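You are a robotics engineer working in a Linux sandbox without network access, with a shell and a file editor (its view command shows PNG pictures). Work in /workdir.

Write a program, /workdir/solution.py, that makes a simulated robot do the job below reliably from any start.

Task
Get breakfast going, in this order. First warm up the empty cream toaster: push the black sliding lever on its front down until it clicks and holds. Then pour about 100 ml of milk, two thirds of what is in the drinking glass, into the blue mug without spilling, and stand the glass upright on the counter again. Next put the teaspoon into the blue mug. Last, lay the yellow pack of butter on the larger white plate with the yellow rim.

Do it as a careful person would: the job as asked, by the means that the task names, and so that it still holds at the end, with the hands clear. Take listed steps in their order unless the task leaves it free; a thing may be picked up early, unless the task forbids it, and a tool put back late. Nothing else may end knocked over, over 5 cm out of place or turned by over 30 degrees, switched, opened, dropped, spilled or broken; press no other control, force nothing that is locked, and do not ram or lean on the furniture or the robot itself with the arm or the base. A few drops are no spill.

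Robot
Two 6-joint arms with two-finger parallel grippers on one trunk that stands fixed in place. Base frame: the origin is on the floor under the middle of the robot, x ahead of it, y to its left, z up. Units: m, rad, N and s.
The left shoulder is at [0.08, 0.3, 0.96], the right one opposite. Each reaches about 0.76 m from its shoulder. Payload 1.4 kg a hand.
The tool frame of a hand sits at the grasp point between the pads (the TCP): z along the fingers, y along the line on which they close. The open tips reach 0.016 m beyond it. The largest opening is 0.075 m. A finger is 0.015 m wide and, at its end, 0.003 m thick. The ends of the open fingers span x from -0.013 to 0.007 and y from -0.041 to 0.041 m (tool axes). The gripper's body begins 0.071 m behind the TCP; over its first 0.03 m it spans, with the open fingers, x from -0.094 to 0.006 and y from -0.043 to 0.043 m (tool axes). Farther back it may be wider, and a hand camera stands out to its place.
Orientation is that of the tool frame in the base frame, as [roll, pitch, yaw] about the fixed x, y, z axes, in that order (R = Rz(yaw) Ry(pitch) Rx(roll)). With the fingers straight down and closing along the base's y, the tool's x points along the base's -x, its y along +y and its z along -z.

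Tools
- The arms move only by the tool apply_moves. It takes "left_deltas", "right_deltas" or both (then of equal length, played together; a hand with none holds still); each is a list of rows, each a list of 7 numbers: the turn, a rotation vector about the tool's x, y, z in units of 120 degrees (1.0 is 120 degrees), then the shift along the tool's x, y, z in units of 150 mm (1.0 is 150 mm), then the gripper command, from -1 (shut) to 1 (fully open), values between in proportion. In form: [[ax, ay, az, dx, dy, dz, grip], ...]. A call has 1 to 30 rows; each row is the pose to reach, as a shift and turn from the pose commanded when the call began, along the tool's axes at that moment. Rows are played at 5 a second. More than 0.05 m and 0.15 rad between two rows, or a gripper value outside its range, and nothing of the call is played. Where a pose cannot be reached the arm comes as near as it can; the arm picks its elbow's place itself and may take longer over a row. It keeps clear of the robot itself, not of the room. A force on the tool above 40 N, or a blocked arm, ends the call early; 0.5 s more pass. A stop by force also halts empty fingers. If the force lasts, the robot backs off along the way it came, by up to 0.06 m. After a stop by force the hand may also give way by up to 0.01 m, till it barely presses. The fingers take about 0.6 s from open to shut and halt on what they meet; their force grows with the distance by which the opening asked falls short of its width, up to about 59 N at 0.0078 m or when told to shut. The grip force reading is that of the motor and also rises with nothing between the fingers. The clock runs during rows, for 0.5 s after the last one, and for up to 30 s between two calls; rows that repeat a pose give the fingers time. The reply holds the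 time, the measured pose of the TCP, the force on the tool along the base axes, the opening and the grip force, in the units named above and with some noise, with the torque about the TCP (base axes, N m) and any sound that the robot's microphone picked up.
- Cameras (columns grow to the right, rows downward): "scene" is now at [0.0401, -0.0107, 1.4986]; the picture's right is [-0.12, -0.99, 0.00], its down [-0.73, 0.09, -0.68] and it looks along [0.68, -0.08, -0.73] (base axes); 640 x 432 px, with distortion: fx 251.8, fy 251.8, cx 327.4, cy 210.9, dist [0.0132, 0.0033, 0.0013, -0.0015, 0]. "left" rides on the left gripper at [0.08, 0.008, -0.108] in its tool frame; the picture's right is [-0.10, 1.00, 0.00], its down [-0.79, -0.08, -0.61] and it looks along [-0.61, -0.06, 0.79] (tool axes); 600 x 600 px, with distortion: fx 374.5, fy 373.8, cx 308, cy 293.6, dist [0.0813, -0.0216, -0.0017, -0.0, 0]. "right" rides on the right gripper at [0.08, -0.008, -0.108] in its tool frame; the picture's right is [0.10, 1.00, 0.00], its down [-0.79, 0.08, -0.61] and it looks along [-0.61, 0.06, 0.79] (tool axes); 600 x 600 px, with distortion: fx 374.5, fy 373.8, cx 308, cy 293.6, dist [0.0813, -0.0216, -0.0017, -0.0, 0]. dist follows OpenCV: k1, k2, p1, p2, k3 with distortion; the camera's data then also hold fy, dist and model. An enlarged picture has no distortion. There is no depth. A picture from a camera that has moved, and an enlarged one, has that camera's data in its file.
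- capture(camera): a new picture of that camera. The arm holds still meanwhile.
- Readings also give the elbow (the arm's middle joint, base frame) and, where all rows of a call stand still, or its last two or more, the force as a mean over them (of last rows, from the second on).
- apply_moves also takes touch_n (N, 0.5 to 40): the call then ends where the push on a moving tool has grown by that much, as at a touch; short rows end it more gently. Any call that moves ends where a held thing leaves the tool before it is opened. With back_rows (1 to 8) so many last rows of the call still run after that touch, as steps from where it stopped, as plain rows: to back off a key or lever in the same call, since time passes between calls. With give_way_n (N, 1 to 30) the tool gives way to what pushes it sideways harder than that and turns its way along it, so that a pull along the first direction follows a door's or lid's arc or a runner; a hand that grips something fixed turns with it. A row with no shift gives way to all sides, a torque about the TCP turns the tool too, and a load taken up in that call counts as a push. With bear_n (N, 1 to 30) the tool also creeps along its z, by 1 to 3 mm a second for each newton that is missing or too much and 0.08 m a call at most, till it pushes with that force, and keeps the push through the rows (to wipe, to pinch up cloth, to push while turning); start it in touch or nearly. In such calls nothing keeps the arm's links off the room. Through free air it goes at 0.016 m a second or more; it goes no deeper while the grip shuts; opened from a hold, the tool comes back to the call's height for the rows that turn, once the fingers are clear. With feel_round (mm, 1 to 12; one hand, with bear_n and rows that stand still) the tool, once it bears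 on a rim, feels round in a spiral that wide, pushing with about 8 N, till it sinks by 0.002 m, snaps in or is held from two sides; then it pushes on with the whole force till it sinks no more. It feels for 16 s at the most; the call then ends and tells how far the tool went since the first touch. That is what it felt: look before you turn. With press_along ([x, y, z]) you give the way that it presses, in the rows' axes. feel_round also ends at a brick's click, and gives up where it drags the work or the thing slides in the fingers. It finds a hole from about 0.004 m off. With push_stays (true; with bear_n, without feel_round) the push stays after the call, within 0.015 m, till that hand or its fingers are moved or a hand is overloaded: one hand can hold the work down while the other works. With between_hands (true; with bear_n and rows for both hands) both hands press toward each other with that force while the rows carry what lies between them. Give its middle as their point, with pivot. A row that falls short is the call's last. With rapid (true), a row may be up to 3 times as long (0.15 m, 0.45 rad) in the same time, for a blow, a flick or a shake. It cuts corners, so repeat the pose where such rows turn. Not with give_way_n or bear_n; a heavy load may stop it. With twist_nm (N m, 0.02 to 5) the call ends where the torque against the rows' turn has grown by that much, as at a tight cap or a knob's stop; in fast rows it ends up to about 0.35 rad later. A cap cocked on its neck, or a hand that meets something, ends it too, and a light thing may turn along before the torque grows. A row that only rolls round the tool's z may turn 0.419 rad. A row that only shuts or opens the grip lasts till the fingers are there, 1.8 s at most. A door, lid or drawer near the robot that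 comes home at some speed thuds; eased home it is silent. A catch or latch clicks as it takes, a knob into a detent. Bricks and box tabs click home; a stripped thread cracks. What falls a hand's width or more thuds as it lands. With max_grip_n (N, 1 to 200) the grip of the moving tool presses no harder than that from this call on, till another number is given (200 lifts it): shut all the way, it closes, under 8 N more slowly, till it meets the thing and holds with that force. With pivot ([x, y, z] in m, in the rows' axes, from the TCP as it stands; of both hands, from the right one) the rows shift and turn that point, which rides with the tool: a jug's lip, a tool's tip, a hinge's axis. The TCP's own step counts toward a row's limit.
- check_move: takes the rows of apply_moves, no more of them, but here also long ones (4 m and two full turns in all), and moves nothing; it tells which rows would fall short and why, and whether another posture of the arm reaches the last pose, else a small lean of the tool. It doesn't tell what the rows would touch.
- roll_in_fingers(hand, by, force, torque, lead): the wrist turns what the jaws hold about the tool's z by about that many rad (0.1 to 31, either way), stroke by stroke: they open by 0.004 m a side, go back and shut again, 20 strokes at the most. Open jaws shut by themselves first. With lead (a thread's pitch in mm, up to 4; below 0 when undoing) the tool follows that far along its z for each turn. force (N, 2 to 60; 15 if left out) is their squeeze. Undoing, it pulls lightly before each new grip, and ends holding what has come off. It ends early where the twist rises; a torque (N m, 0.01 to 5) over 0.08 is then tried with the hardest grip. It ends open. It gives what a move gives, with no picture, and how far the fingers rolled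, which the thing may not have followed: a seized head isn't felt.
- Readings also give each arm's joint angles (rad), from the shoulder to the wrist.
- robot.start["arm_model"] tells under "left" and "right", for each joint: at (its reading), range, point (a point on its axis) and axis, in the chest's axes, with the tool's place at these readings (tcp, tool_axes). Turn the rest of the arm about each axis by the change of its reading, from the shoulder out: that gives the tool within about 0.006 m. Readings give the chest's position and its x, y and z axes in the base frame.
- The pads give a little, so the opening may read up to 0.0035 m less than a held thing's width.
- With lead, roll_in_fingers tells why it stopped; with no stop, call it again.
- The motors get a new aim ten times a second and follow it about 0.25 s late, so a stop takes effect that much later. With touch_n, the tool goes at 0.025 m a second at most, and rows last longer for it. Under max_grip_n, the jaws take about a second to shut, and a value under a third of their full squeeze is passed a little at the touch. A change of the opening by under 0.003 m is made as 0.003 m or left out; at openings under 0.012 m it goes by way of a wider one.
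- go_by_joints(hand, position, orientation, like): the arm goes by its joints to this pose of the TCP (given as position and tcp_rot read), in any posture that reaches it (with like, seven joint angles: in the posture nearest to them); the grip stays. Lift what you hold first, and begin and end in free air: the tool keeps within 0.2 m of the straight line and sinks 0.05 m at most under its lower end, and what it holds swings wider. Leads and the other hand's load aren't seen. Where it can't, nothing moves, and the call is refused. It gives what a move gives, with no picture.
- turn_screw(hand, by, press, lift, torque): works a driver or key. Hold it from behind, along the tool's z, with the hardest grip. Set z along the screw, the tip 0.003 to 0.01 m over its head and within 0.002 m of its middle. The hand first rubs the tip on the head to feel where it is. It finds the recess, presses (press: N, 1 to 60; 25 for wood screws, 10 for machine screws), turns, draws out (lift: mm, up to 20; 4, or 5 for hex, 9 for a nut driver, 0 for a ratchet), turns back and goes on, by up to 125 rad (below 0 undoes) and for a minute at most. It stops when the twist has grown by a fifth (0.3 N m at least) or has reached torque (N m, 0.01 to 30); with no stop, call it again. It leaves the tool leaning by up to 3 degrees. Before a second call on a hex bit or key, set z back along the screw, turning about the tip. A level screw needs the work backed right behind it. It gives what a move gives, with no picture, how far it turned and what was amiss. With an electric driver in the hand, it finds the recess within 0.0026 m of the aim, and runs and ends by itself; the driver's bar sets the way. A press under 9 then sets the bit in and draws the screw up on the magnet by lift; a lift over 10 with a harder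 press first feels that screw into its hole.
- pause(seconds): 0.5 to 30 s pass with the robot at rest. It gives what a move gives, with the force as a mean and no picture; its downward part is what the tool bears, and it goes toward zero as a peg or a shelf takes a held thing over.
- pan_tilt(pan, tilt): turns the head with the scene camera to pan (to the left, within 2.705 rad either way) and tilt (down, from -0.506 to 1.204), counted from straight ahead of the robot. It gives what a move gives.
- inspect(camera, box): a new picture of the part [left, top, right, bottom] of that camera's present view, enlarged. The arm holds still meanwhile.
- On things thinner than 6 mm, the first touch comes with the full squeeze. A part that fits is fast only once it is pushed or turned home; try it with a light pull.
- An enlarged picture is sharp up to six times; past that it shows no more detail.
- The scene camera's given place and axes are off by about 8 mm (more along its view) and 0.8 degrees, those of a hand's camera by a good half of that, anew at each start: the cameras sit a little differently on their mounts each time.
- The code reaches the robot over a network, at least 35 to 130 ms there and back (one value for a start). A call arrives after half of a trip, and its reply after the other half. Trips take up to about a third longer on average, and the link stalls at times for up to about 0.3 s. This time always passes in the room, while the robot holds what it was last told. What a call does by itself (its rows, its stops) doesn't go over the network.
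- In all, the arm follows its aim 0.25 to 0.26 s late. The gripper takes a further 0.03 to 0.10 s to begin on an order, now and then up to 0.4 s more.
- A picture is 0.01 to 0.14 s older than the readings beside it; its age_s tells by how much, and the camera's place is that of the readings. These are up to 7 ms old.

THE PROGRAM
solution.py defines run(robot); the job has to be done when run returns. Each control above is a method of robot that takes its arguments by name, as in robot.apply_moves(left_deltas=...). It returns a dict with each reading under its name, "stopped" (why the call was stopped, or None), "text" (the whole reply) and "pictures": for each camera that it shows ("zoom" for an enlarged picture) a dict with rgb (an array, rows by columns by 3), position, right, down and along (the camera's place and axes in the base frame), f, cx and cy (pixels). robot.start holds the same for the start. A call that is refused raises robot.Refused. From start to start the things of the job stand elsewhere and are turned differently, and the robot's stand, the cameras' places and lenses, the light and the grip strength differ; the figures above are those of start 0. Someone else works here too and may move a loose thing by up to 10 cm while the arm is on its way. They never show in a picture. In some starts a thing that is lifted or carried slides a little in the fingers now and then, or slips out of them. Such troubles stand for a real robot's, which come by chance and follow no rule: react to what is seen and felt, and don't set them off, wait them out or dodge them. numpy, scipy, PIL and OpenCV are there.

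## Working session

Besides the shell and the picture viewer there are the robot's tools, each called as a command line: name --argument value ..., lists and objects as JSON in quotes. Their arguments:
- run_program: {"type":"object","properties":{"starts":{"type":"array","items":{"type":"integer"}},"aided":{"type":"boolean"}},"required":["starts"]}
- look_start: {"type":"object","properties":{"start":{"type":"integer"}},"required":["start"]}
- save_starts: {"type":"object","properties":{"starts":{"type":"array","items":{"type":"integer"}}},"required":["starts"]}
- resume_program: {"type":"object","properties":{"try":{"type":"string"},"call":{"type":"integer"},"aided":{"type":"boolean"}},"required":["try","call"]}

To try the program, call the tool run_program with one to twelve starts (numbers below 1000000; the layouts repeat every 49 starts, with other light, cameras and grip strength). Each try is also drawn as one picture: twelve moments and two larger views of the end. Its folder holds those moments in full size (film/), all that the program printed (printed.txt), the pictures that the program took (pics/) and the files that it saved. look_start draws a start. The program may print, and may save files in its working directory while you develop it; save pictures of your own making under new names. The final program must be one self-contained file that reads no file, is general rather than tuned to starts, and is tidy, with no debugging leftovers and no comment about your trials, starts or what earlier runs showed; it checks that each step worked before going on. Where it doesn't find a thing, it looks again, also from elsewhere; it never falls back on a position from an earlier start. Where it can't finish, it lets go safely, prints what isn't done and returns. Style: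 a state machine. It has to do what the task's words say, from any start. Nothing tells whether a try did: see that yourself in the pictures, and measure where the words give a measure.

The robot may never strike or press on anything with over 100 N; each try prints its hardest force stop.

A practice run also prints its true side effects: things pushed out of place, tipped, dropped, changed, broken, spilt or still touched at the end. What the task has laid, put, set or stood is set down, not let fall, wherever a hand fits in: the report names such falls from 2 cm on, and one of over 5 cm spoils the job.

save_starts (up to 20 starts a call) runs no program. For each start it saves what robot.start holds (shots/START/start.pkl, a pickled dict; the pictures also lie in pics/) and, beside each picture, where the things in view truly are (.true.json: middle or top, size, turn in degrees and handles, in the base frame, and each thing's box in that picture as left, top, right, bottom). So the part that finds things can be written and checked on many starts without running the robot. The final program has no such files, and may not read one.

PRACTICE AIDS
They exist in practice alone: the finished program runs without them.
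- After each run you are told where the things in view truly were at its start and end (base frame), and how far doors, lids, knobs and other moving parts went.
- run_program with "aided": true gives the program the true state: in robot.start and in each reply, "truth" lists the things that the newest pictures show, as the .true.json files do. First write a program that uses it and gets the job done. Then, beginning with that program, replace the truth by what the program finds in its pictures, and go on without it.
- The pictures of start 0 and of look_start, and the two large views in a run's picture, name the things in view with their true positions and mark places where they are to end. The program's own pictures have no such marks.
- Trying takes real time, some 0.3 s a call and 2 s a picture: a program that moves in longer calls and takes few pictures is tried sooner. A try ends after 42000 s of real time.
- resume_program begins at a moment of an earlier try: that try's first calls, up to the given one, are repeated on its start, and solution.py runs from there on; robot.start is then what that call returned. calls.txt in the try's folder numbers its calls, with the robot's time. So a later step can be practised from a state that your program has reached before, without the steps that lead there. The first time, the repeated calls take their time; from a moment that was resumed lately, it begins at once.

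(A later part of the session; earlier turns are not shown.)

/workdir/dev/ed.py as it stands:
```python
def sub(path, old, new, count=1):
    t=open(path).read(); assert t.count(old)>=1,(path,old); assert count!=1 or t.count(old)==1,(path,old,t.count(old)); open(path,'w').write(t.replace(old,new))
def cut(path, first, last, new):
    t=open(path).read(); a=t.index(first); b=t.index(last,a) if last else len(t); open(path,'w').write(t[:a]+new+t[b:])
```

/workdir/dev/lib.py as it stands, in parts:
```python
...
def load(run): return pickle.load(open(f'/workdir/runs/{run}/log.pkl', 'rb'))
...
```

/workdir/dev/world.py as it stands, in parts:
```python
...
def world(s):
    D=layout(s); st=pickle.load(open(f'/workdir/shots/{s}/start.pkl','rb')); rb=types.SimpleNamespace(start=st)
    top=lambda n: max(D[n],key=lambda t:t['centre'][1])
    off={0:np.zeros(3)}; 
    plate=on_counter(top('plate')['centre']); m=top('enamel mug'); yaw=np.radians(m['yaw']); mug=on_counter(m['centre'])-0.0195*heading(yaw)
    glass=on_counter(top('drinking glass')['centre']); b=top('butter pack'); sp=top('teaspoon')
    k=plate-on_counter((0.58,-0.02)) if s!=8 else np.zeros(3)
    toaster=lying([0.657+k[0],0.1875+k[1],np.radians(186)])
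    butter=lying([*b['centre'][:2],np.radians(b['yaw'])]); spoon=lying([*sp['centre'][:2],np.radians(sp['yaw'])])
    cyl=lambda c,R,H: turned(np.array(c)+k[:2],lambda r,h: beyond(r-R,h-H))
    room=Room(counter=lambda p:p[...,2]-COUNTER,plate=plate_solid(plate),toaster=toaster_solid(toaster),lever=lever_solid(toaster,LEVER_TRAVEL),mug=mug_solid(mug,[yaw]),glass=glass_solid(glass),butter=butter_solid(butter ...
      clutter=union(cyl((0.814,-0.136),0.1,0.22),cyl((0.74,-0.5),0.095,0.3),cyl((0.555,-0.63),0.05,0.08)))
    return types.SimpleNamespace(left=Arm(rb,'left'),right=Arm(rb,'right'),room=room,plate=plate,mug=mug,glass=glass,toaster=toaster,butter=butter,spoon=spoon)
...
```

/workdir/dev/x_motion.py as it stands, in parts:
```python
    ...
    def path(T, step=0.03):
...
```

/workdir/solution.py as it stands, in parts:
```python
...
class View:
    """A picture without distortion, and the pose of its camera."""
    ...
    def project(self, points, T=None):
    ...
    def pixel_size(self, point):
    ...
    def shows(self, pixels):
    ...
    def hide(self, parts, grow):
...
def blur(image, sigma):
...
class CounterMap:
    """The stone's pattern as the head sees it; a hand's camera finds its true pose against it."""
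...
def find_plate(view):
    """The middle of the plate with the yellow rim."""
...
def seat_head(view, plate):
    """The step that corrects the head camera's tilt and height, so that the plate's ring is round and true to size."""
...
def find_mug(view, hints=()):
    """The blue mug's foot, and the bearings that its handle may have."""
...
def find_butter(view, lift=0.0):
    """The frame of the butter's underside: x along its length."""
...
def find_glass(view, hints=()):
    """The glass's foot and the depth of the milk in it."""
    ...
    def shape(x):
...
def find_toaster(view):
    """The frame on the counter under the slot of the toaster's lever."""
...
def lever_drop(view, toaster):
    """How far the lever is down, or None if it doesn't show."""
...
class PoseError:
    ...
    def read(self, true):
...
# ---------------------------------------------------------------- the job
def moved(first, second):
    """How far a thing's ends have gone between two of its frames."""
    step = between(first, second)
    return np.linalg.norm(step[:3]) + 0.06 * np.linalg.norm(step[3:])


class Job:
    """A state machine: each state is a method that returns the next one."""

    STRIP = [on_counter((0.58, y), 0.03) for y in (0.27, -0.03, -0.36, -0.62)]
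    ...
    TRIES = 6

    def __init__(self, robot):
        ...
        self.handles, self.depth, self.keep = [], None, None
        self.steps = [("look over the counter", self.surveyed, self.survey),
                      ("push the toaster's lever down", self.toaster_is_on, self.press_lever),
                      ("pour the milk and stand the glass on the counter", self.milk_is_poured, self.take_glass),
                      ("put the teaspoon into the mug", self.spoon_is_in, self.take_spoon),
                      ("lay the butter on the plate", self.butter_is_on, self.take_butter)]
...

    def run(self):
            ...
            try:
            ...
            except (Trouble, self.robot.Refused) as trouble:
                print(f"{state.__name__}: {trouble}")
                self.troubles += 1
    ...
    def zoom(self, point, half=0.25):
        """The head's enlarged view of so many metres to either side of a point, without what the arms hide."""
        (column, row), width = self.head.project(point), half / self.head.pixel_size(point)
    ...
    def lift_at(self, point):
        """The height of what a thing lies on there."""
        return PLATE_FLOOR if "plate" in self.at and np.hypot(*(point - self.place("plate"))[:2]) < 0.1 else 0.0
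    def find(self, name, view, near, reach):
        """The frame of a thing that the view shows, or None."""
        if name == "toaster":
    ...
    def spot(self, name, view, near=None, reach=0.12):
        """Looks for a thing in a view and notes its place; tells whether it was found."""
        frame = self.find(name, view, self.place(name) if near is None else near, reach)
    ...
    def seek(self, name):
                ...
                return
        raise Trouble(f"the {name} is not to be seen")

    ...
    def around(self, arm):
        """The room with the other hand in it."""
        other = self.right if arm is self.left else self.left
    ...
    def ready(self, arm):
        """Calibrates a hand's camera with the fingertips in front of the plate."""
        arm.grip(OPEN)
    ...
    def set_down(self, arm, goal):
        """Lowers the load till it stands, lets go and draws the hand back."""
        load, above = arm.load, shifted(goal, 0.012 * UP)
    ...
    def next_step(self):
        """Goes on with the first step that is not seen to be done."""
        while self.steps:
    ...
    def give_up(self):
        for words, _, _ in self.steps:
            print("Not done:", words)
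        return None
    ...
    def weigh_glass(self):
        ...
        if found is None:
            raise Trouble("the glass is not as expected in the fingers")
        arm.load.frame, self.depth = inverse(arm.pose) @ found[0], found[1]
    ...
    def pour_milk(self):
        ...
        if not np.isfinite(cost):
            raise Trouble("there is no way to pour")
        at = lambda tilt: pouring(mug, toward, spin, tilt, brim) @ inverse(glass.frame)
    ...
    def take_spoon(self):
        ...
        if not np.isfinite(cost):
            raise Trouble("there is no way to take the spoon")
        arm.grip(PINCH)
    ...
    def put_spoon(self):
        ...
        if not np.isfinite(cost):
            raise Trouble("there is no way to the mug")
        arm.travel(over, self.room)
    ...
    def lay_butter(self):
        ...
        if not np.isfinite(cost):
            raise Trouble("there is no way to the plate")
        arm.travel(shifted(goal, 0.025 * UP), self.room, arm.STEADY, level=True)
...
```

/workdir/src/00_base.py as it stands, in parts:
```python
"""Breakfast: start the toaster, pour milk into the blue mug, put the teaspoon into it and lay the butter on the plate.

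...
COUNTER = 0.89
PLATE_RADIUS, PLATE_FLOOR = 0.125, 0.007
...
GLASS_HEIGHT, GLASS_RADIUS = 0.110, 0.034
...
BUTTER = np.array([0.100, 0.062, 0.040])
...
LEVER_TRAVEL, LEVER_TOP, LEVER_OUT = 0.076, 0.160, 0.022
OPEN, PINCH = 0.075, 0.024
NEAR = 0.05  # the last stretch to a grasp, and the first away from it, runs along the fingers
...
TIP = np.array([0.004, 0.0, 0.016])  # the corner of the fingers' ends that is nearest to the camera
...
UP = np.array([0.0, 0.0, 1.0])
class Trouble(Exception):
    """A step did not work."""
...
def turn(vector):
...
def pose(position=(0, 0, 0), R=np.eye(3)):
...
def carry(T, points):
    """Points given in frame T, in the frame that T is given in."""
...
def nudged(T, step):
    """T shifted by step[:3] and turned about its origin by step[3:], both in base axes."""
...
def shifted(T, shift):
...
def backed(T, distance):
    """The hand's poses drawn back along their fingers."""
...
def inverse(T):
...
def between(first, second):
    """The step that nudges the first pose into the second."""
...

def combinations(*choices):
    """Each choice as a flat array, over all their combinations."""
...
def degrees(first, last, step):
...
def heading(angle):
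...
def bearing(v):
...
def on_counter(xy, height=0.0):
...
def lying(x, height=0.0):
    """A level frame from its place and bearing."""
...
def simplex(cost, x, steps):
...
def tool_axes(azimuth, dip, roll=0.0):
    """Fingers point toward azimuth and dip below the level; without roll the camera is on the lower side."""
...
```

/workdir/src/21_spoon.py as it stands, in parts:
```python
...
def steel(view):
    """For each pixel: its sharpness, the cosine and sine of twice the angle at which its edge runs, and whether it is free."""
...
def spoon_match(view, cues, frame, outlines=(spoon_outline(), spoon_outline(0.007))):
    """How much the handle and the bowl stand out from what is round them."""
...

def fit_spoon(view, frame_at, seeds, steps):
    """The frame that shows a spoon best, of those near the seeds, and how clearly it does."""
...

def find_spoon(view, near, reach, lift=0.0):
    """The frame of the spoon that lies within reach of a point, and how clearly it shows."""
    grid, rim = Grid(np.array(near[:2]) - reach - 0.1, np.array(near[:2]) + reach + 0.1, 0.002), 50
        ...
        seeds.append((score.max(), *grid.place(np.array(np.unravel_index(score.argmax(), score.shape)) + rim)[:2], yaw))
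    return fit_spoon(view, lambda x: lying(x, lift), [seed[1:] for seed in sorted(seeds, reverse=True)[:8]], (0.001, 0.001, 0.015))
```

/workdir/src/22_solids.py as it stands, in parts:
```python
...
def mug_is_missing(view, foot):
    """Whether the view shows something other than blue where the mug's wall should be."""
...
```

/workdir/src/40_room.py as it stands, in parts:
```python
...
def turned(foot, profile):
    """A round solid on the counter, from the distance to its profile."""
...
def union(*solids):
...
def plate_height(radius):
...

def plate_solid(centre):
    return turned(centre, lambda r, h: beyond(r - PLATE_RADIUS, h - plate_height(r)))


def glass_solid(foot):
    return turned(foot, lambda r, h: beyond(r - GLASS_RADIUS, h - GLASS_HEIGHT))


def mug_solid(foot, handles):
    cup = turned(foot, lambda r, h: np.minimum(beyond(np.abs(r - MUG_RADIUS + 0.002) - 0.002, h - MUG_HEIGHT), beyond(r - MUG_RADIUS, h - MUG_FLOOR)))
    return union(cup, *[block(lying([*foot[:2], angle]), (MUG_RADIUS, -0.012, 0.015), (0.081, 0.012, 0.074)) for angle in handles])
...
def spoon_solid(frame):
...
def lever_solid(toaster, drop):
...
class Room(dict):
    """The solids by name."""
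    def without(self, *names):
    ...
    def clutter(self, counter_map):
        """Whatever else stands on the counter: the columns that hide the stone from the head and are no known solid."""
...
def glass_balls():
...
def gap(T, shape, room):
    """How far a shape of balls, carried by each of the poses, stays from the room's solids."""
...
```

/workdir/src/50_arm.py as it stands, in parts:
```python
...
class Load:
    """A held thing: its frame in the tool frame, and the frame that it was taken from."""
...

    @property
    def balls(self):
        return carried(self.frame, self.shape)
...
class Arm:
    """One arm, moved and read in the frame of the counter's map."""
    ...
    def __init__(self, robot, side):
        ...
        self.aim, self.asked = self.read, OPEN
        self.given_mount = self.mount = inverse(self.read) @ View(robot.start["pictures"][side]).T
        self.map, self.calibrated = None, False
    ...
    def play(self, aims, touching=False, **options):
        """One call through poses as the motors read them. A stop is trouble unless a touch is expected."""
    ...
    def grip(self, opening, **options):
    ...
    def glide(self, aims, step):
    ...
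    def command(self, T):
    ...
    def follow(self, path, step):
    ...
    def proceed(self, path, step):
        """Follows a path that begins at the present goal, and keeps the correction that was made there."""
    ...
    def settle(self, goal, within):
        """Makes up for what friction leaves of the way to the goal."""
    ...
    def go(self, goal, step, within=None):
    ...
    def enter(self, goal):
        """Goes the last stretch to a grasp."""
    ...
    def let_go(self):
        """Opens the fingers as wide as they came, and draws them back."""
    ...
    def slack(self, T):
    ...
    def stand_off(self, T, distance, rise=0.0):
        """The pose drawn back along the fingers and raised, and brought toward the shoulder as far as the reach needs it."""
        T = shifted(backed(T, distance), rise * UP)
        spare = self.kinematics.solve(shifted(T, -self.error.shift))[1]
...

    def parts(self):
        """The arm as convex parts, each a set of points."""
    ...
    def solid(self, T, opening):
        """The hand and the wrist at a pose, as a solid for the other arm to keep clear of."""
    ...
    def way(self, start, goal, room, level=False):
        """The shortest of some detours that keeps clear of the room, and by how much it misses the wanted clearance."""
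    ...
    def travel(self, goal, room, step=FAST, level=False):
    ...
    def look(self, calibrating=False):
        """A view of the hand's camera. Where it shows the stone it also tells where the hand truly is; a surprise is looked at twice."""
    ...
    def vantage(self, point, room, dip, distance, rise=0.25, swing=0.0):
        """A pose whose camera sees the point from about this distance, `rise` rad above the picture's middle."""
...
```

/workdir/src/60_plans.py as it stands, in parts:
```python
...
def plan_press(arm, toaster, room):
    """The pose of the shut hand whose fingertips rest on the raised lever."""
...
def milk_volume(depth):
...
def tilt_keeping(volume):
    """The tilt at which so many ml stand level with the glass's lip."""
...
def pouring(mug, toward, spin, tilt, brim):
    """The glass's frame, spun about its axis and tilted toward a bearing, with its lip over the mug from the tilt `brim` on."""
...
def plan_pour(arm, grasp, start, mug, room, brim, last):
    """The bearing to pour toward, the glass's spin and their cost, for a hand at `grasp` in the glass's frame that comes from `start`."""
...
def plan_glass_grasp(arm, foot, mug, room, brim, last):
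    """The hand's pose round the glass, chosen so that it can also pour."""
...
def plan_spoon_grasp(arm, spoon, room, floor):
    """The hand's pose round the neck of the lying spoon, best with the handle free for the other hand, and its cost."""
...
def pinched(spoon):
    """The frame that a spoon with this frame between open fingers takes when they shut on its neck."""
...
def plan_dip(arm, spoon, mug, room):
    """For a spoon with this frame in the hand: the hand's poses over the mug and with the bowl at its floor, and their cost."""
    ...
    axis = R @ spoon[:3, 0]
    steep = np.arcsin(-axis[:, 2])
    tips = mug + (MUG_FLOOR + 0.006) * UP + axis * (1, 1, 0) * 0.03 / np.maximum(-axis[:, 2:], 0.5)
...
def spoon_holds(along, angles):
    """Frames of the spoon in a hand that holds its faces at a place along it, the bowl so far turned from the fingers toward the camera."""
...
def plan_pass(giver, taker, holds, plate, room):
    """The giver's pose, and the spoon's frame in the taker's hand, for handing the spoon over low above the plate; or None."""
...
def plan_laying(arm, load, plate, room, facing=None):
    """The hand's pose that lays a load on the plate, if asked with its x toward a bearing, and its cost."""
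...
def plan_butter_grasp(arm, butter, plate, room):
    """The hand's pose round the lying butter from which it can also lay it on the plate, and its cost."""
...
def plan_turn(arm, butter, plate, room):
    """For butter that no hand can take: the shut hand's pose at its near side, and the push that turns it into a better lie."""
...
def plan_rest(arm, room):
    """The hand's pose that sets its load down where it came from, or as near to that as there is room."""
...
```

```bash
cd /workdir; cat > src/70_job.py <<'EOF'


# ---------------------------------------------------------------- the job
def moved(first, second):
    """How far a thing's ends have gone between two of its frames."""
    step = between(first, second)
    return np.linalg.norm(step[:3]) + 0.06 * np.linalg.norm(step[3:])


class Job:
    """A state machine: each state is a method that returns the next one."""

    STRIP = [on_counter((0.58, y), 0.03) for y in (0.27, -0.03, -0.36, -0.62)]
    THINGS = dict(plate=0.0, toaster=0.2, mug=-0.35, glass=-0.25, butter=0.3, spoon=0.2)  # where along the counter the search begins
    TRIES = 6

    def __init__(self, robot):
        self.robot = robot
        self.arms = self.left, self.right = Arm(robot, "left"), Arm(robot, "right")
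        self.head, self.head_error = None, np.zeros(6)
        self.at, self.room, self.handles = {}, Room(counter=lambda p: p[..., 2] - COUNTER), []
        self.depth = self.keep = self.dark = None
        self.pours, self.poured, self.dipped = 0, False, False
        self.steps = [("look over the counter", self.surveyed, self.survey),
                      ("push the toaster's lever down", self.toaster_is_on, self.press_lever),
                      ("pour the milk and stand the glass on the counter", self.milk_is_poured, self.take_glass),
                      ("put the teaspoon into the mug", self.spoon_is_in, self.take_spoon),
                      ("lay the butter on the plate", self.butter_is_on, self.take_butter)]
        self.tries = self.troubles = 0

    def run(self):
        state = self.next_step
        while state:
            try:
                state = state()
            except (Trouble, self.robot.Refused, ValueError, cv2.error) as trouble:
                print(f"{state.__name__}: {trouble}")
                self.troubles += 1
                state = None if state == self.give_up else self.recover if self.troubles < 2 * self.TRIES else self.give_up

    # ------------------------------------------------------------ seeing
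    def place(self, name):
        return self.at[name][:3, 3]

    def zoom(self, point, half=0.16):
        """The head's enlarged view of so many metres to either side of a point, without what the arms hide."""
        (column, row), width = self.head.project(point), half / self.head.pixel_size(point)
        box = np.clip([column - width, row - 0.675 * width, column + width, row + 0.675 * width], 0, self.head.free.shape[::-1] * 2)
        view = View(self.robot.inspect(camera="scene", box=[int(edge) for edge in box])["pictures"]["zoom"])
        view.T = nudged(view.T, self.head_error)
        view.hide(self.left.parts() + self.right.parts(), 8)
        return view

    def note(self, name, frame):
        if name == "butter" and name in self.at and frame[:3, 0] @ self.at[name][:3, 0] < 0:
            frame = frame @ pose(R=turn(np.pi * UP))
        solids = dict(plate=plate_solid, toaster=toaster_solid, glass=glass_solid, butter=butter_solid, spoon=spoon_solid)
        self.at[name], self.room[name] = frame, mug_solid(frame, self.handles) if name == "mug" else solids[name](frame)

    def note_left(self, arm, load):
        """Notes that a load has come to rest under the place where the hand has it."""
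        frame = arm.pose @ load.frame
        yaw = 0.0 if load.name == "glass" else bearing(frame[:3, 0])
        self.note(load.name, lying([*frame[:2, 3], yaw], self.lift_at(frame[:3, 3])))

    def lift_at(self, point):
        """The height of what a thing lies on there."""
        radius = np.hypot(*(point - self.place("plate"))[:2]) if "plate" in self.at else np.inf
        return plate_height(radius) if radius < PLATE_RADIUS else 0.0

    def find(self, name, view, near, reach):
        """The frame of a thing that the view shows, or None."""
        last = self.at.get(name)
        if name == "toaster":
            return find_toaster(view)
        if name == "plate":
            found = find_plate(view)
            return None if found is None else pose(found)
        if name == "mug":
            found = find_mug(view, [near])
            if found:
                still = last is not None and moved(last, pose(found[0])) < 0.008
                both = np.intersect1d(self.handles, found[1]) if still else []
                self.handles = both if len(both) else found[1]
            return found and pose(found[0])
        if name == "glass":
            found = find_glass(view, [(near, self.depth)] if self.depth else [])
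            self.depth = found[1] if found else self.depth
            return found and pose(found[0])
        search = lambda lift: find_butter(view, lift, last) if name == "butter" else find_spoon(view, near, reach, lift, last)
        found = search(self.lift_at(near))
        if found is not None and abs(self.lift_at(found[:3, 3]) - self.lift_at(near)) > 0.003:
            found = search(self.lift_at(found[:3, 3]))
        return found

    def spot(self, name, view, near=None, reach=0.12):
        """Looks for a thing in a view and notes its place; tells whether it was found."""
        frame = self.find(name, view, self.place(name) if near is None else near, reach)
        if frame is not None:
            self.note(name, frame)
        return frame is not None

    def glance(self, name):
        return self.spot(name, self.zoom(self.place(name) + 0.03 * UP))

    def haunts(self, name):
        """Points all over the counter, those first that are nearest to where a thing is expected."""
        expected = self.place(name) if name in self.at else on_counter((0.55, self.THINGS[name]))
        points = [on_counter((x, y)) for x in (0.54, 0.68) for y in np.arange(0.36, -0.7, -0.16)]
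        return sorted(points, key=lambda point: np.linalg.norm(point - expected))

    def scan(self, name):
        """Looks for a thing with the head: at its last place, then along the counter."""
        return name in self.at and self.glance(name) or any(self.spot(name, self.zoom(point + 0.03 * UP), point) for point in self.haunts(name))

    def seek(self, name):
        """Finds a thing: with the head, or else from the hands."""
        if self.scan(name):
            return
        for point in self.haunts(name)[:6]:
            arm = self.left if point[1] > -0.1 else self.right
            arm.travel(arm.vantage(point, self.room, 1.0, 0.3), self.around(arm))
            found = self.spot(name, arm.look(), point, 0.15)
            self.park(arm)
            if found:
                return
        raise Trouble(f"the {name} is not to be seen")

    def watch_mug(self, arm, view):
        """Makes sure, as far as a hand's view shows it, that the mug is still in its place."""
        glass = self.at["glass"] if "glass" in self.room else arm.pose @ arm.load.frame
        view.hide([carry(glass, glass_balls()[:, :3])], 12)
        view.hide([carry(arm.pose, arm.load.balls[:, :3])] if arm.load else [], 12)
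        if mug_is_missing(view, self.place("mug")):
            self.spot("mug", view)
            raise Trouble("the mug is no longer where it was")

    # ------------------------------------------------------------ moves that the steps share
    def around(self, arm):
        """The room with the other hand in it."""
        other = self.right if arm is self.left else self.left
        return Room(self.room, hand=other.solid(other.pose, other.opening))

    def parked(self, arm):
        side = np.sign(arm.kinematics.base[1])
        return pose((0.24, 0.52 * side, 1.0), tool_axes(0.9 * side, 1.3))

    def park(self, arm):
        if np.linalg.norm((self.parked(arm) - arm.pose)[:3, 3]) > 0.05:
            arm.travel(self.parked(arm), self.around(arm))

    def ready(self, arm):
        """Calibrates a hand's camera with the fingertips in front of the plate."""
        for far, swing in ((0.25, 0), (0.23, 0.3), (0.27, -0.3)):
            if not arm.calibrated:
                arm.grip(OPEN)
                arm.travel(arm.vantage(self.place("plate") + PLATE_FLOOR * UP, self.room, 1.2, far, 0.1, swing), self.room)
                arm.look(calibrating=True)

    def approach(self, arm, name, grasp, opening):
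        """Brings the hand to a thing, looking at it again on the way."""
        planned = self.at[name]
        goal = lambda: self.at[name] @ inverse(planned) @ grasp

        def confirm():
            view = arm.look()
            seen = self.spot(name, view, reach=0.03)
            if moved(planned, self.at[name]) > 0.015 or not (seen or self.tries > 2):
                raise Trouble(f"the {name} is not seen where it was")
            if name == "glass":
                self.watch_mug(arm, view)

        if arm.asked != opening:
            arm.grip(opening)
        arm.travel(arm.stand_off(grasp, 0.11, 0.03 * (name == "glass")), self.room)
        confirm()
        arm.go(backed(goal(), NEAR), arm.STEADY)
        confirm()
        arm.settle(backed(goal(), NEAR), 0.0015)
        arm.enter(goal())

    def hold(self, arm, name, force, least, most):
        """Shuts the fingers on a thing, whose width between them has to be within these bounds."""
        arm.grip(0, max_grip_n=force)
        if not least < arm.opening < most:
            raise Trouble(f"the fingers missed the {name}")
        arm.look()
        arm.load = Load(name, inverse(arm.pose) @ self.at[name], self.at[name])
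        self.room.pop(name)

    def set_down(self, arm, goal):
        """Lowers the load till it stands, lets go and draws the hand back."""
        above, low, left = shifted(goal, 0.012 * UP), shifted(goal, -0.003 * UP), np.inf
        arm.go(above, arm.SLOW)
        arm.look()
        arm.settle(above, 0.003)
        arm.glide([nudged(arm.command(low), between(arm.command(above), arm.aim)), arm.error.read(low)], arm.SLOW)
        for _ in range(3):
            arm.look()
            before, left = left, (arm.pose - low)[2, 3]
            if not 0.006 < left < before - 0.002:
                break
            arm.glide([shifted(arm.aim, -left * UP)], arm.SLOW)
        self.note_left(arm, arm.load)
        arm.let_go()

    # ------------------------------------------------------------ states: the order of the steps
    def next_step(self):
        """Goes on with the first step that is not seen to be done."""
        while self.steps:
            _, done, begin = self.steps[0]
            if not done():
                self.tries += 1
                return begin if self.tries <= self.TRIES else self.give_up
            self.steps.pop(0)
            self.tries = self.troubles = 0
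        return None

    def recover(self):
        """Draws the empty hands back, sets down what is held, and parks the arms."""
        for arm in sorted(self.arms, key=lambda arm: arm.load is not None):
            if arm.dropped:
                self.note_left(arm, arm.dropped)
                arm.dropped = None
            if arm.load:
                goal = plan_rest(arm, self.room)
                arm.travel(shifted(goal, 0.02 * UP), self.around(arm), arm.STEADY, level=True)
                self.set_down(arm, goal)
            elif arm.entered is not None:
                arm.let_go()
        for arm in self.arms:
            self.park(arm)
        return self.next_step

    def give_up(self):
        """Tells what is not done, and lowers what is still held till it touches."""
        for words, _, _ in self.steps:
            print("Not done:", words)
        for arm in self.arms:
            if arm.load:
                height = carry(arm.pose, arm.load.balls[:, :3])[:, 2].min() - COUNTER
                arm.play([shifted(arm.aim, -down * UP) for down in np.linspace(0, height + 0.015, 25)], touching=True, touch_n=3)
                arm.let_go()
        return None

    # ------------------------------------------------------------ states: the counter
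    def surveyed(self):
        return all(name in self.at for name in self.THINGS)

    def survey(self):
        if self.head is None:
            for arm in self.arms:
                arm.follow([shifted(arm.pose, (min(0.3 - arm.pose[0, 3], 0), 0, 0.015)), self.parked(arm)], arm.FAST)
            self.robot.pan_tilt(pan=0.0, tilt=0.82)
            self.head = View(self.robot.capture(camera="scene")["pictures"]["scene"])
        self.head_error = np.zeros(6)
        tiles = [self.zoom(point, 0.25) for point in self.STRIP]
        for tile in tiles[1:2] + tiles:
            if (plate := find_plate(tile)) is not None:
                self.head_error = seat_head(tile, plate)
                break
        for tile in tiles:
            tile.T = nudged(tile.T, self.head_error)
        self.left.map = self.right.map = CounterMap(tiles)
        nearest = {name: np.abs(np.array(self.STRIP)[:, 1] - y).argmin() for name, y in self.THINGS.items()}
        missing = [name for name, k in nearest.items() if name == "spoon" or not self.spot(name, tiles[k], self.STRIP[k])]
        for name in missing:
            self.room["clutter"] = self.room.without("clutter").clutter(self.left.map)
            self.seek(name)
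        self.room["clutter"] = self.room.without("clutter").clutter(self.left.map)
        return self.next_step

    # ------------------------------------------------------------ states: the toaster
    def toaster_is_on(self):
        view = self.zoom(carry(self.at["toaster"], (0, 0, 0.1)), 0.18)
        if not self.spot("toaster", view):
            self.seek("toaster")
        drop = lever_drop(view, self.at["toaster"]) or 0.0
        self.room["lever"] = union(lever_solid(self.at["toaster"], 0), lever_solid(self.at["toaster"], drop))
        return drop > LEVER_TRAVEL - 0.015

    def press_lever(self):
        arm, toaster = self.left, self.at["toaster"]
        self.ready(arm)
        arm.grip(0)
        touch, out = plan_press(arm, toaster, self.room), NEAR * toaster[:3, 0]
        arm.travel(shifted(touch, out + 0.005 * UP), self.room)
        arm.look()
        arm.go(shifted(touch, 0.012 * UP), arm.STEADY)
        arm.look()
        arm.settle(shifted(touch, 0.01 * UP), 0.002)
        sunk, firm = lambda: (touch - arm.pose)[2, 3], 0
        for _ in range(24):
            before = sunk()
            miss = between(arm.pose, shifted(touch, -min(before + 0.025, LEVER_TRAVEL + 0.015) * UP))
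            reply = arm.play([nudged(arm.aim, share * miss) for share in (0.25, 0.5, 0.75, 1, 1)], touching=True)
            firm += sunk() > LEVER_TRAVEL - 0.01 and sunk() - before < 0.002
            if firm > 2 * self.tries - 1 or reply["stopped"] or arm.force[2] > 32 or sunk() > LEVER_TRAVEL + 0.015:
                break
        arm.go(shifted(touch, (0.012 - sunk()) * UP), arm.STEADY)
        arm.go(shifted(arm.pose, out + 0.01 * UP), arm.STEADY)
        self.park(arm)
        return self.next_step

    # ------------------------------------------------------------ states: the milk
    def enough_poured(self):
        self.poured |= self.pours > 0 and milk_volume(self.depth) < self.keep + 16
        return self.poured

    def milk_is_poured(self):
        self.seek("glass")
        if self.enough_poured():
            return True
        self.seek("mug")
        return False

    def tilts(self):
        """The glass's tilt when the milk comes to its lip, and the one at which enough runs out within a second or two."""
        return tilt_keeping(milk_volume(self.depth)), tilt_keeping(self.keep) + 0.052

    def weigh_glass(self):
        """Sees how the glass sits in the fingers and how much milk it holds; gives the view."""
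        arm, view = self.right, self.right.look()
        found = refit_glass(view, arm.pose @ arm.load.frame, arm.pose[:3, 1], self.depth)
        if found:
            arm.load.frame, self.depth = inverse(arm.pose) @ found[0], found[1]
        elif self.tries < 3:
            raise Trouble("the glass is not as expected in the fingers")
        arm.load.fill(milk_volume(self.depth))
        return view

    def take_glass(self):
        arm = self.right
        self.ready(arm)
        if not self.pours:
            self.keep = np.mean([milk_volume(self.depth) - 100, milk_volume(self.depth) / 3])
        grasp = plan_glass_grasp(arm, self.place("glass"), self.place("mug"), self.room.without("glass"), *self.tilts())
        self.approach(arm, "glass", grasp, OPEN)
        self.hold(arm, "glass", 45, 2 * GLASS_RADIUS - 0.006, 2 * GLASS_RADIUS + 0.005)
        self.weigh_glass()
        arm.go(shifted(arm.pose, 0.02 * UP), arm.SLOW)
        self.watch_mug(arm, self.weigh_glass())
        return self.pour_milk

    def pour_milk(self):
        arm, glass, mug = self.right, self.right.load, self.place("mug")
        if self.enough_poured() or self.pours >= 3 * self.tries:
            return self.stand_glass
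        brim, last = self.tilts()
        toward, spin, cost = plan_pour(arm, inverse(glass.frame), arm.pose, mug, self.room, brim, last)
        if not np.isfinite(cost):
            raise Trouble("there is no way to pour")
        at = lambda tilt: pouring(mug, toward, spin, tilt, brim) @ inverse(glass.frame)
        arm.travel(at(0), self.room, arm.STEADY, level=True)
        self.watch_mug(arm, self.weigh_glass())
        tilt = brim - 0.12
        arm.follow([at(angle) for angle in np.linspace(0, tilt, 12)], arm.STEADY)
        try:
            self.watch_mug(arm, arm.look())
            arm.settle(at(tilt), 0.003)
            offset, aims = between(arm.command(at(tilt)), arm.aim), []
            for tilt in np.linspace(tilt, last, 8)[1:]:
                glass.fill(np.interp(tilt, (brim, last), (milk_volume(self.depth), self.keep)))
                aims.append(nudged(arm.command(at(tilt)), offset))
            self.pours += 1
            arm.glide(aims, 0.01)
            self.robot.pause(seconds=1.0)
            self.depth *= self.keep / milk_volume(self.depth)
        finally:
            arm.proceed([at(angle) for angle in np.linspace(tilt, 0, 16)], 0.022)
        self.weigh_glass()
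        return self.pour_milk

    def stand_glass(self):
        arm = self.right
        arm.travel(shifted(plan_rest(arm, self.room), 0.02 * UP), self.room, arm.STEADY, level=True)
        self.weigh_glass()
        self.set_down(arm, plan_rest(arm, self.room))
        self.park(arm)
        return self.next_step

    # ------------------------------------------------------------ states: the spoon
    def spoon_is_in(self):
        """It is when more dark shows in the mug than before, or when it was let go in there and lies nowhere else."""
        self.seek("mug")
        dark = dark_in_mug(self.zoom(self.place("mug") + 0.03 * UP), self.place("mug"))
        if self.dark is not None and dark > self.dark + 2e-5 or self.dipped and not self.scan("spoon"):
            return True
        self.dark, self.dipped = dark, False
        for name in ("plate", "butter"):
            self.glance(name)
        self.seek("spoon")
        return False

    def take_spoon(self):
        floor = max(0.003 - 0.0015 * self.tries, -0.003)
        for arm in self.arms:
            grasp, cost = plan_spoon_grasp(arm, self.at["spoon"], self.room, floor)
            if np.isfinite(cost):
                self.approach(arm, "spoon", grasp, PINCH)
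                self.hold(arm, "spoon", 40, 0.0015, 0.012)
                arm.load.frame = pinched(arm.load.frame)
                arm.go(shifted(arm.pose, 0.03 * UP), arm.SLOW)
                return self.pass_spoon if arm is self.left else self.lay_on_plate
        raise Trouble("there is no way to take the spoon")

    def pass_spoon(self):
        """The left hand offers the handle to the right one. If the hands can't meet, it turns the spoon round on the plate."""
        giver, taker = self.arms
        holds = [(hold, plan_dip(taker, hold, self.place("mug"), self.room)[2]) for hold in spoon_holds(-0.05, degrees(-30, 75, 15))]
        meeting = plan_pass(giver, taker, [pair for pair in holds if np.isfinite(pair[1])], self.place("plate"), self.room)
        if meeting is None:
            return self.lay_on_plate
        give, hold = meeting
        taker.grip(2 * PINCH)
        giver.travel(give, self.around(giver))
        giver.look()
        spoon = giver.pose @ giver.load.frame
        take = spoon @ inverse(hold)
        taker.travel(backed(take, NEAR), Room(self.around(taker), spoon=spoon_solid(spoon)))
        taker.look()
        taker.settle(backed(take, NEAR), 0.0015)
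        taker.enter(take)
        giver.grip(0)
        taker.grip(0, max_grip_n=40)
        if not 0.001 < taker.opening < 0.008:
            raise Trouble("the right hand missed the spoon's handle")
        taker.load = Load("spoon", hold, giver.load.home)
        giver.let_go()
        self.park(giver)
        return self.put_spoon

    def put_spoon(self):
        arm = self.right
        self.glance("mug")
        over, inside, cost = plan_dip(arm, arm.load.frame, self.place("mug"), self.room)
        if not np.isfinite(cost):
            raise Trouble("there is no way to the mug")
        arm.travel(over, self.room)
        self.watch_mug(arm, arm.look())
        arm.settle(over, 0.003)
        arm.proceed([over, inside], arm.SLOW)
        self.note_left(arm, arm.load)
        self.room.pop("spoon")
        self.dipped = True
        arm.let_go()
        self.park(arm)
        return self.next_step

    # ------------------------------------------------------------ states: the butter
    def butter_is_on(self):
        self.seek("plate")
        self.seek("butter")
        return np.linalg.norm((self.place("butter") - self.place("plate"))[:2]) < 0.05

    def take_butter(self):
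        for arm in self.arms:
            grasp, cost = plan_butter_grasp(arm, self.at["butter"], self.place("plate"), self.room)
            if np.isfinite(cost):
                self.approach(arm, "butter", grasp, OPEN)
                self.hold(arm, "butter", 5, BUTTER[1] - 0.007, BUTTER[1] + 0.007)
                arm.go(shifted(arm.pose, 0.025 * UP), arm.SLOW)
                return self.lay_on_plate
        return self.turn_butter

    def turn_butter(self):
        arm = self.left
        touch, push = plan_turn(arm, self.at["butter"], self.place("plate"), self.room)
        self.approach(arm, "butter", touch, 0)
        arm.proceed([touch, shifted(touch, push)], arm.SLOW)
        arm.let_go()
        self.park(arm)
        return self.next_step

    def lay_on_plate(self):
        """Lays down the butter, or the spoon with its bowl toward the left arm."""
        arm = self.left if self.left.load else self.right
        facing = bearing(self.left.kinematics.base - self.place("plate")) if arm.load.name == "spoon" else None
        arm.look()
        for _ in range(3):
            plate = self.place("plate")
            goal, cost = plan_laying(arm, arm.load, plate, self.room, facing)
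            if not np.isfinite(cost):
                raise Trouble("there is no way to the plate")
            arm.travel(shifted(goal, 0.03 * UP), self.room, arm.STEADY, level=True)
            if not self.glance("plate") or np.linalg.norm(self.place("plate") - plate) < 0.008:
                break
        self.set_down(arm, goal)
        self.park(arm)
        return self.next_step


def run(robot):
    Job(robot).run()
EOF
python3 - <<'EOF'
import sys; sys.path.insert(0,'dev')
from ed import *
p='src/50_arm.py'
sub(p,'''    @property
    def balls(self):''','''    def fill(self, volume):
        """Sets the weight for so many ml of milk."""
        self.weight = self.KINDS[self.name][1] + 0.01 * volume

    @property
    def balls(self):''')
p='src/40_room.py'
sub(p,'''def plate_solid(centre):
    return turned(centre,''','''def plate_solid(frame):
    return turned(frame[:3, 3],''')
sub(p,'''def glass_solid(foot):
    return turned(foot,''','''def glass_solid(frame):
    return turned(frame[:3, 3],''')
sub(p,'''def mug_solid(foot, handles):
''','''def mug_solid(frame, handles):
    foot = frame[:3, 3]
''')
sub('dev/world.py','plate_solid(plate)','plate_solid(pose(plate))'); sub('dev/world.py','mug_solid(mug,','mug_solid(pose(mug),'); sub('dev/world.py','glass_solid(glass)','glass_solid(pose(glass))')
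p='src/21_spoon.py'
cut(p,'def fit_spoon','def find_spoon','''def fit_spoon(view, seeds, lift):
    """The frame that shows a lying spoon best, of those near the seeds, and how clearly it does."""
    sizes = (max(0.0015 / view.pixel_size(on_counter(seeds[0])), 1.5), 0.8)
    cues, found = [blur(steel(view), size) for size in sizes], []
    for x in seeds:
        for image, step in zip(cues, (0.003, 0.001)):
            x = simplex(lambda x: -np.sort(spoon_match(view, image, lying(x, lift))) @ (0.7, 0.3), x, (step, step, 15 * step)).x
        found.append((lying(x, lift), spoon_match(view, cues[-1], lying(x, lift)).min()))
    return max(found, key=lambda fit: fit[1])


''')
sub(p,'''def find_spoon(view, near, reach, lift=0.0):
    """The frame of the spoon that lies within reach of a point, and how clearly it shows."""''','''def find_spoon(view, near, reach, lift, last):
    """The frame of the spoon that lies within reach of a point, or None. In a close search its last frame lets a faint likeness do."""''')
cut(p,'    return fit_spoon(view, lambda x',None,'''    frame, likeness = fit_spoon(view, [seed[1:] for seed in sorted(seeds, reverse=True)[:8]], lift)
    return frame if likeness > (0.22 if reach < 0.05 and moved(last, frame) < 0.012 else 0.4) else None
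''')
m='''def moved(first, second):
    """How far a thing's ends have gone between two of its frames."""
    step = between(first, second)
    return np.linalg.norm(step[:3]) + 0.06 * np.linalg.norm(step[3:])


'''
sub('src/70_job.py',m,''); sub('src/00_base.py','def combinations',m+'def combinations')
sub('src/60_plans.py','steep = np.arcsin(-axis[:, 2])','steep = np.arcsin(np.clip(-axis[:, 2], -1, 1))')
EOF
cat > dev/x_rec.py <<'EOF'


import pickle as _pk, traceback as _tb
np.set_printoptions(precision=4, suppress=True, linewidth=200)
_LOG, _CALLS = [], []
def _say(*a): print(*a, end=' ')
class _Rec:
    def __init__(s, robot): s._r = robot; s.start = robot.start; s.Refused = robot.Refused; s.n = 0; s.truth = None; s.t = 0
    def __getattr__(s, name):
        f = getattr(s._r, name)
        def call(**kw):
            r = f(**kw); s.n += 1
            s.truth = r.get('truth') or s.truth; s.t = r.get('time_s', s.t)
            _CALLS.append(dict(n=s.n, name=name, kw=kw, text=r['text'], age={k: p.get('age_s') for k, p in (r.get('pictures') or {}).items()}, by=[e.name for e in _tb.extract_stack()[-7:-1]]))
            if r.get('stopped') and 'left the tool' not in r['stopped']: _say('[%d stopped: %s]' % (s.n, r['stopped']))
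            for line in r['text'].splitlines():
                if 'sound' in line.lower() or 'heard' in line.lower(): _say('[%d %s]' % (s.n, line))
            return r
        return call
def _by():
    names = [e.name for e in _tb.extract_stack()[:-2]]
    return [n for n in names if n not in ('g', 'confirm', 'enter', '<genexpr>', 'spot')][-1]
def _keep(cls, name, cam):
    f = getattr(cls, name)
    def g(self, *a, **k):
        n0 = self.robot.n; self._found = []
        v = f(self, *a, **k)
        e = dict(cam=cam(self), view=v, n=self.robot.n, truth=self.robot.truth, by=_by(), free=np.packbits(v.free), T=v.T.copy(), located=None)
        if cls is Arm:
            e.update(pose=self.pose, read=self.read, mount=self.mount, opening=self.opening, load=self.load and self.load.frame.copy(), located=_FOUND[-1] is not None, found=list(_FOUND[-(self.robot.n - n0):]))
            if self.robot.n - n0 > 1: _say('twice(%s)' % ','.join('-' if x is None else '%.0f' % (1000 * np.linalg.norm(x[0][:3])) for x in e['found']))
        _LOG.append(e)
        return v
    setattr(cls, name, g)
_FOUND = []
def _after(cls, name, tell):
    f = getattr(cls, name)
    def g(self, *a, **k):
        r = f(self, *a, **k); tell(self, r, *a); return r
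    g.__name__ = name
    setattr(cls, name, g)
_after(CounterMap, 'locate', lambda s, r, *a: _FOUND.append(r))
_keep(Arm, 'look', lambda s: s.side); _keep(Job, 'zoom', lambda s: 'zoom')
_after(Job, 'hold', lambda s, r, arm, name, *a: _say('%s %.1f' % (name, 1000 * arm.opening)))
_after(Job, 'pass_spoon', lambda s, r: _say('pass %.1f' % (1000 * s.right.opening) if r == s.put_spoon else 'no-pass'))
_after(Job, 'turn_butter', lambda s, r: _say('turned'))
_after(Job, 'pour_milk', lambda s, r: r == s.pour_milk and _say('left %.0f/%.0f' % (milk_volume(s.depth), s.keep)))
_dark = dark_in_mug
def dark_in_mug(view, foot):
    d = _dark(view, foot); _say('dark %.0f' % (1e6 * d)); return d
_refit = refit_glass
def refit_glass(view, frame, axis, depth):
    r = _refit(view, frame, axis, depth)
    if r is None or moved(frame, r[0]) > 0.005: _say('slid %s' % (r and '%.0f' % (1000 * moved(frame, r[0]))))
    return r
_run = run
def run(robot):
    rec = _Rec(robot)
    try: _run(rec)
    except Exception: _tb.print_exc(file=__import__('sys').stdout)
    for e in _LOG:
        v = e.pop('view'); e.update(rgb=v.rgb, K=v.K)
    _say('lost %d/%d' % (sum(e['located'] is False for e in _LOG), sum(e['cam'] != 'zoom' for e in _LOG)))
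    _pk.dump(_LOG, open('log.pkl', 'wb')); _pk.dump(_CALLS, open('calls.pkl', 'wb'))
EOF
python3 dev/build.py dev/x_rec.py; python3 -m pyflakes solution.py 2>&1 | head
cat > /tmp/t22.py <<'EOF'
import sys; sys.path.insert(0,'/workdir/dev')
from world import *
ang=lambda T:'az %.0f dip %.0f'%(np.degrees(bearing(T[:3,2])),np.degrees(np.arcsin(-T[2,2])))
for s in eval(sys.argv[1]):
    w=world(s); a=w.left; room=w.room.without('spoon'); t0=time.time()
    B,c=plan_butter_grasp(a,w.butter,w.plate,room); o=[]
    if B is None:
        B,push=plan_turn(a,w.butter,w.plate,room); o.append('TURN %s'%(carry(B,TIP)-w.butter[:3,3]).round(3))
        for ang_ in (-0.6,-0.4,-0.2,0.2,0.4,0.6): o.append('%.1f'%plan_butter_grasp(a,nudged(w.butter,np.array([0.015,0,0,0,0,ang_])),w.plate,room)[1])
    P=pose((0.24, 0.52, 1.0), tool_axes(0.9, 1.3))
    G=a.stand_off(B,0.11); path,spare=a.way(P,G,room)
    o.append('| %.3f %.3f %.3f'%(a.slack(G),a.gap(G,room),spare))
    print(s,ang(B),'c %.1f'%c,*o,'%.0fs'%(time.time()-t0),flush=True)
EOF
(OMP_NUM_THREADS=1 timeout 570 python3 /tmp/t22.py 'range(20)' > /tmp/o1 2>&1 & OMP_NUM_THREADS=1 timeout 570 python3 /tmp/t22.py 'range(20,40)' > /tmp/o2 2>&1; wait); cat /tmp/o1 /tmp/o2
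```

```text
2000 lines
python3.13: No module named pyflakes
0 az 20 dip 45 c 0.2 | 0.105 0.050 0.014 0s
1 az 30 dip 45 c 0.2 | 0.097 0.050 0.010 0s
2 az -52 dip 45 c 0.2 | 0.036 0.050 0.033 0s
3 az 31 dip 45 c 0.2 | 0.099 0.050 0.011 0s
4 az 8 dip 40 c 0.2 | 0.092 0.047 0.018 0s
5 az 3 dip 45 c 0.2 | 0.074 0.050 0.030 0s
6 az -68 dip 44 c 0.7 | -0.009 0.061 0.044 0s
7 az 38 dip 40 c 0.5 | 0.084 0.047 0.003 0s
8 az -63 dip 45 c 0.2 | 0.008 0.050 0.033 0s
9 az 62 dip 40 c 0.2 | -0.001 0.047 0.005 0s
10 az 14 dip 40 c 0.5 | 0.114 0.047 0.017 0s
11 az 68 dip 40 c 0.7 | -0.010 0.058 0.015 0s
12 az -7 dip 45 c 0.2 | 0.111 0.050 0.033 0s
13 az 46 dip 50 c 0.2 | 0.059 0.054 0.017 0s
14 az 77 dip 42 c 1.1 | -0.004 0.072 0.030 0s
15 az -60 dip 54 c 1.2 | 0.003 0.072 0.055 1s
16 az -28 dip 45 c 0.3 | 0.076 0.050 0.033 0s
17 az -10 dip 50 c 0.2 | 0.088 0.054 0.037 0s
18 az -36 dip 50 c 0.2 | 0.044 0.054 0.037 0s
19 az -22 dip 45 c 0.3 | 0.090 0.050 0.033 0s
20 az -8 dip 45 c 0.2 | 0.111 0.050 0.032 0s
21 az -21 dip 45 c 0.2 | 0.096 0.050 0.033 0s
22 az -39 dip 45 c 0.2 | 0.065 0.050 0.033 0s
23 az 70 dip 40 c 0.5 | 0.004 0.049 0.013 0s
24 az -2 dip 45 c inf TURN [-0.03   0.035  0.014] 1.0 1.1 1.3 inf 1.3 1.0 | 0.104 0.091 0.056 0s
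25 az 3 dip 50 c 0.4 | 0.055 0.055 0.038 0s
26 az -2 dip 45 c 0.2 | 0.081 0.050 0.032 0s
27 az -19 dip 50 c 0.2 | 0.080 0.054 0.037 0s
28 az 77 dip 58 c 0.7 | -0.002 0.065 0.041 1s
29 az -30 dip 50 c 0.2 | 0.065 0.054 0.037 0s
30 az 70 dip 40 c 0.2 | 0.020 0.047 0.007 0s
31 az -61 dip 49 c 0.8 | -0.001 0.064 0.047 0s
32 az 53 dip 58 c 1.1 | 0.020 0.050 0.033 0s
33 az -59 dip 53 c 0.9 | -0.004 0.069 0.052 1s
34 az -22 dip 45 c 0.3 | 0.093 0.050 0.033 0s
35 az -72 dip 49 c 0.9 | -0.005 0.066 0.049 0s
36 az -23 dip 50 c 0.2 | 0.059 0.054 0.037 0s
37 az -41 dip 40 c 0.2 | 0.053 0.047 0.030 0s
38 az -14 dip 45 c 0.2 | 0.107 0.050 0.033 0s
39 az 25 dip 45 c 0.2 | 0.103 0.050 0.014 0s
```

```bash
cd /workdir; python3 - <<'EOF'
import sys; sys.path.insert(0,'dev')
from ed import *
p='src/50_arm.py'
cut(p,'''        T = shifted(backed(T, distance), rise * UP)''','    def parts','''        T, pulls = shifted(backed(T, distance), rise * UP), np.linspace(0, 0.08, 17)
        poses = shifted(T, np.outer(pulls, -heading(bearing(T[:3, 3] - self.kinematics.base))))
        return poses[np.argmax(np.minimum(self.slack(poses), 0.008) - 0.02 * pulls)]

''')
EOF
(OMP_NUM_THREADS=1 timeout 570 python3 /tmp/t22.py '[6,9,11,14,15]' > /tmp/o1 2>&1 & OMP_NUM_THREADS=1 timeout 570 python3 /tmp/t22.py '[23,28,31,33,35]' > /tmp/o2 2>&1; wait); cat /tmp/o1 /tmp/o2
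cat > dev/undefined.py <<'EOF'
"""names that are used but not defined, and defined but not used, in the built program"""
import ast,builtins,sys,glob,collections
src=''.join(open(f).read() for f in sorted(glob.glob('/workdir/src/*.py'))); t=ast.parse(src)
stored=collections.Counter(); loaded=collections.Counter(); attr_s=collections.Counter(); attr_l=collections.Counter()
for n in ast.walk(t):
    if isinstance(n,(ast.FunctionDef,ast.ClassDef)): stored[n.name]+=1; attr_s[n.name]+=1
    elif isinstance(n,ast.arg): stored[n.arg]+=1
    elif isinstance(n,ast.alias): stored[(n.asname or n.name).split('.')[0]]+=1
    elif isinstance(n,ast.ExceptHandler) and n.name: stored[n.name]+=1
    elif isinstance(n,ast.Name): (loaded if isinstance(n.ctx,ast.Load) else stored)[n.id]+=1
    elif isinstance(n,ast.Attribute): (attr_l if isinstance(n.ctx,ast.Load) else attr_s)[n.attr]+=1
print('undefined',[n for n in loaded if n not in stored and not hasattr(builtins,n)])
print('unused',[n for n in list(stored)+list(attr_s) if not loaded[n] and not attr_l[n] and not n.startswith('_')])
own=[n.attr for n in ast.walk(t) if isinstance(n,ast.Attribute) and isinstance(n.value,ast.Name) and n.value.id in('self','arm','giver','taker','view','load','glass') and n.attr not in attr_s and n.attr not in stored]
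print('attrs?',set(own))
for f in ast.walk(t):
    if isinstance(f,ast.FunctionDef):
        s={n.id for n in ast.walk(f) if isinstance(n,ast.Name) and isinstance(n.ctx,ast.Store)}|{a.arg for a in f.args.args}; l={n.id for n in ast.walk(f) if isinstance(n,ast.Name) and isinstance(n.ctx,ast.Load)}
        if s-l-{'_','self'}: print(' ',f.name,s-l-{'_','self'})
print(len(src.splitlines()),'lines, longest',max(map(len,src.splitlines())))
EOF
python3 dev/undefined.py
```

```text
6 az -68 dip 44 c 0.7 | 0.009 0.065 0.048 0s
9 az 62 dip 40 c 0.2 | 0.008 0.051 0.003 0s
11 az 68 dip 40 c 0.7 | 0.008 0.063 0.027 0s
14 az 77 dip 42 c 1.1 | 0.005 0.074 0.035 0s
15 az -60 dip 54 c 1.2 | 0.010 0.083 0.063 1s
23 az 70 dip 40 c 0.5 | 0.009 0.054 0.011 0s
28 az 77 dip 58 c 0.7 | 0.008 0.076 0.040 1s
31 az -61 dip 49 c 0.8 | 0.008 0.070 0.053 0s
33 az -59 dip 53 c 0.9 | 0.009 0.073 0.056 0s
35 az -72 dip 49 c 0.9 | 0.009 0.070 0.053 0s
undefined []
unused []
attrs? {'items'}
  blobs {'count'}
  find_toaster {'image'}
  plan_butter_grasp {'skew'}
1936 lines, longest 157
```

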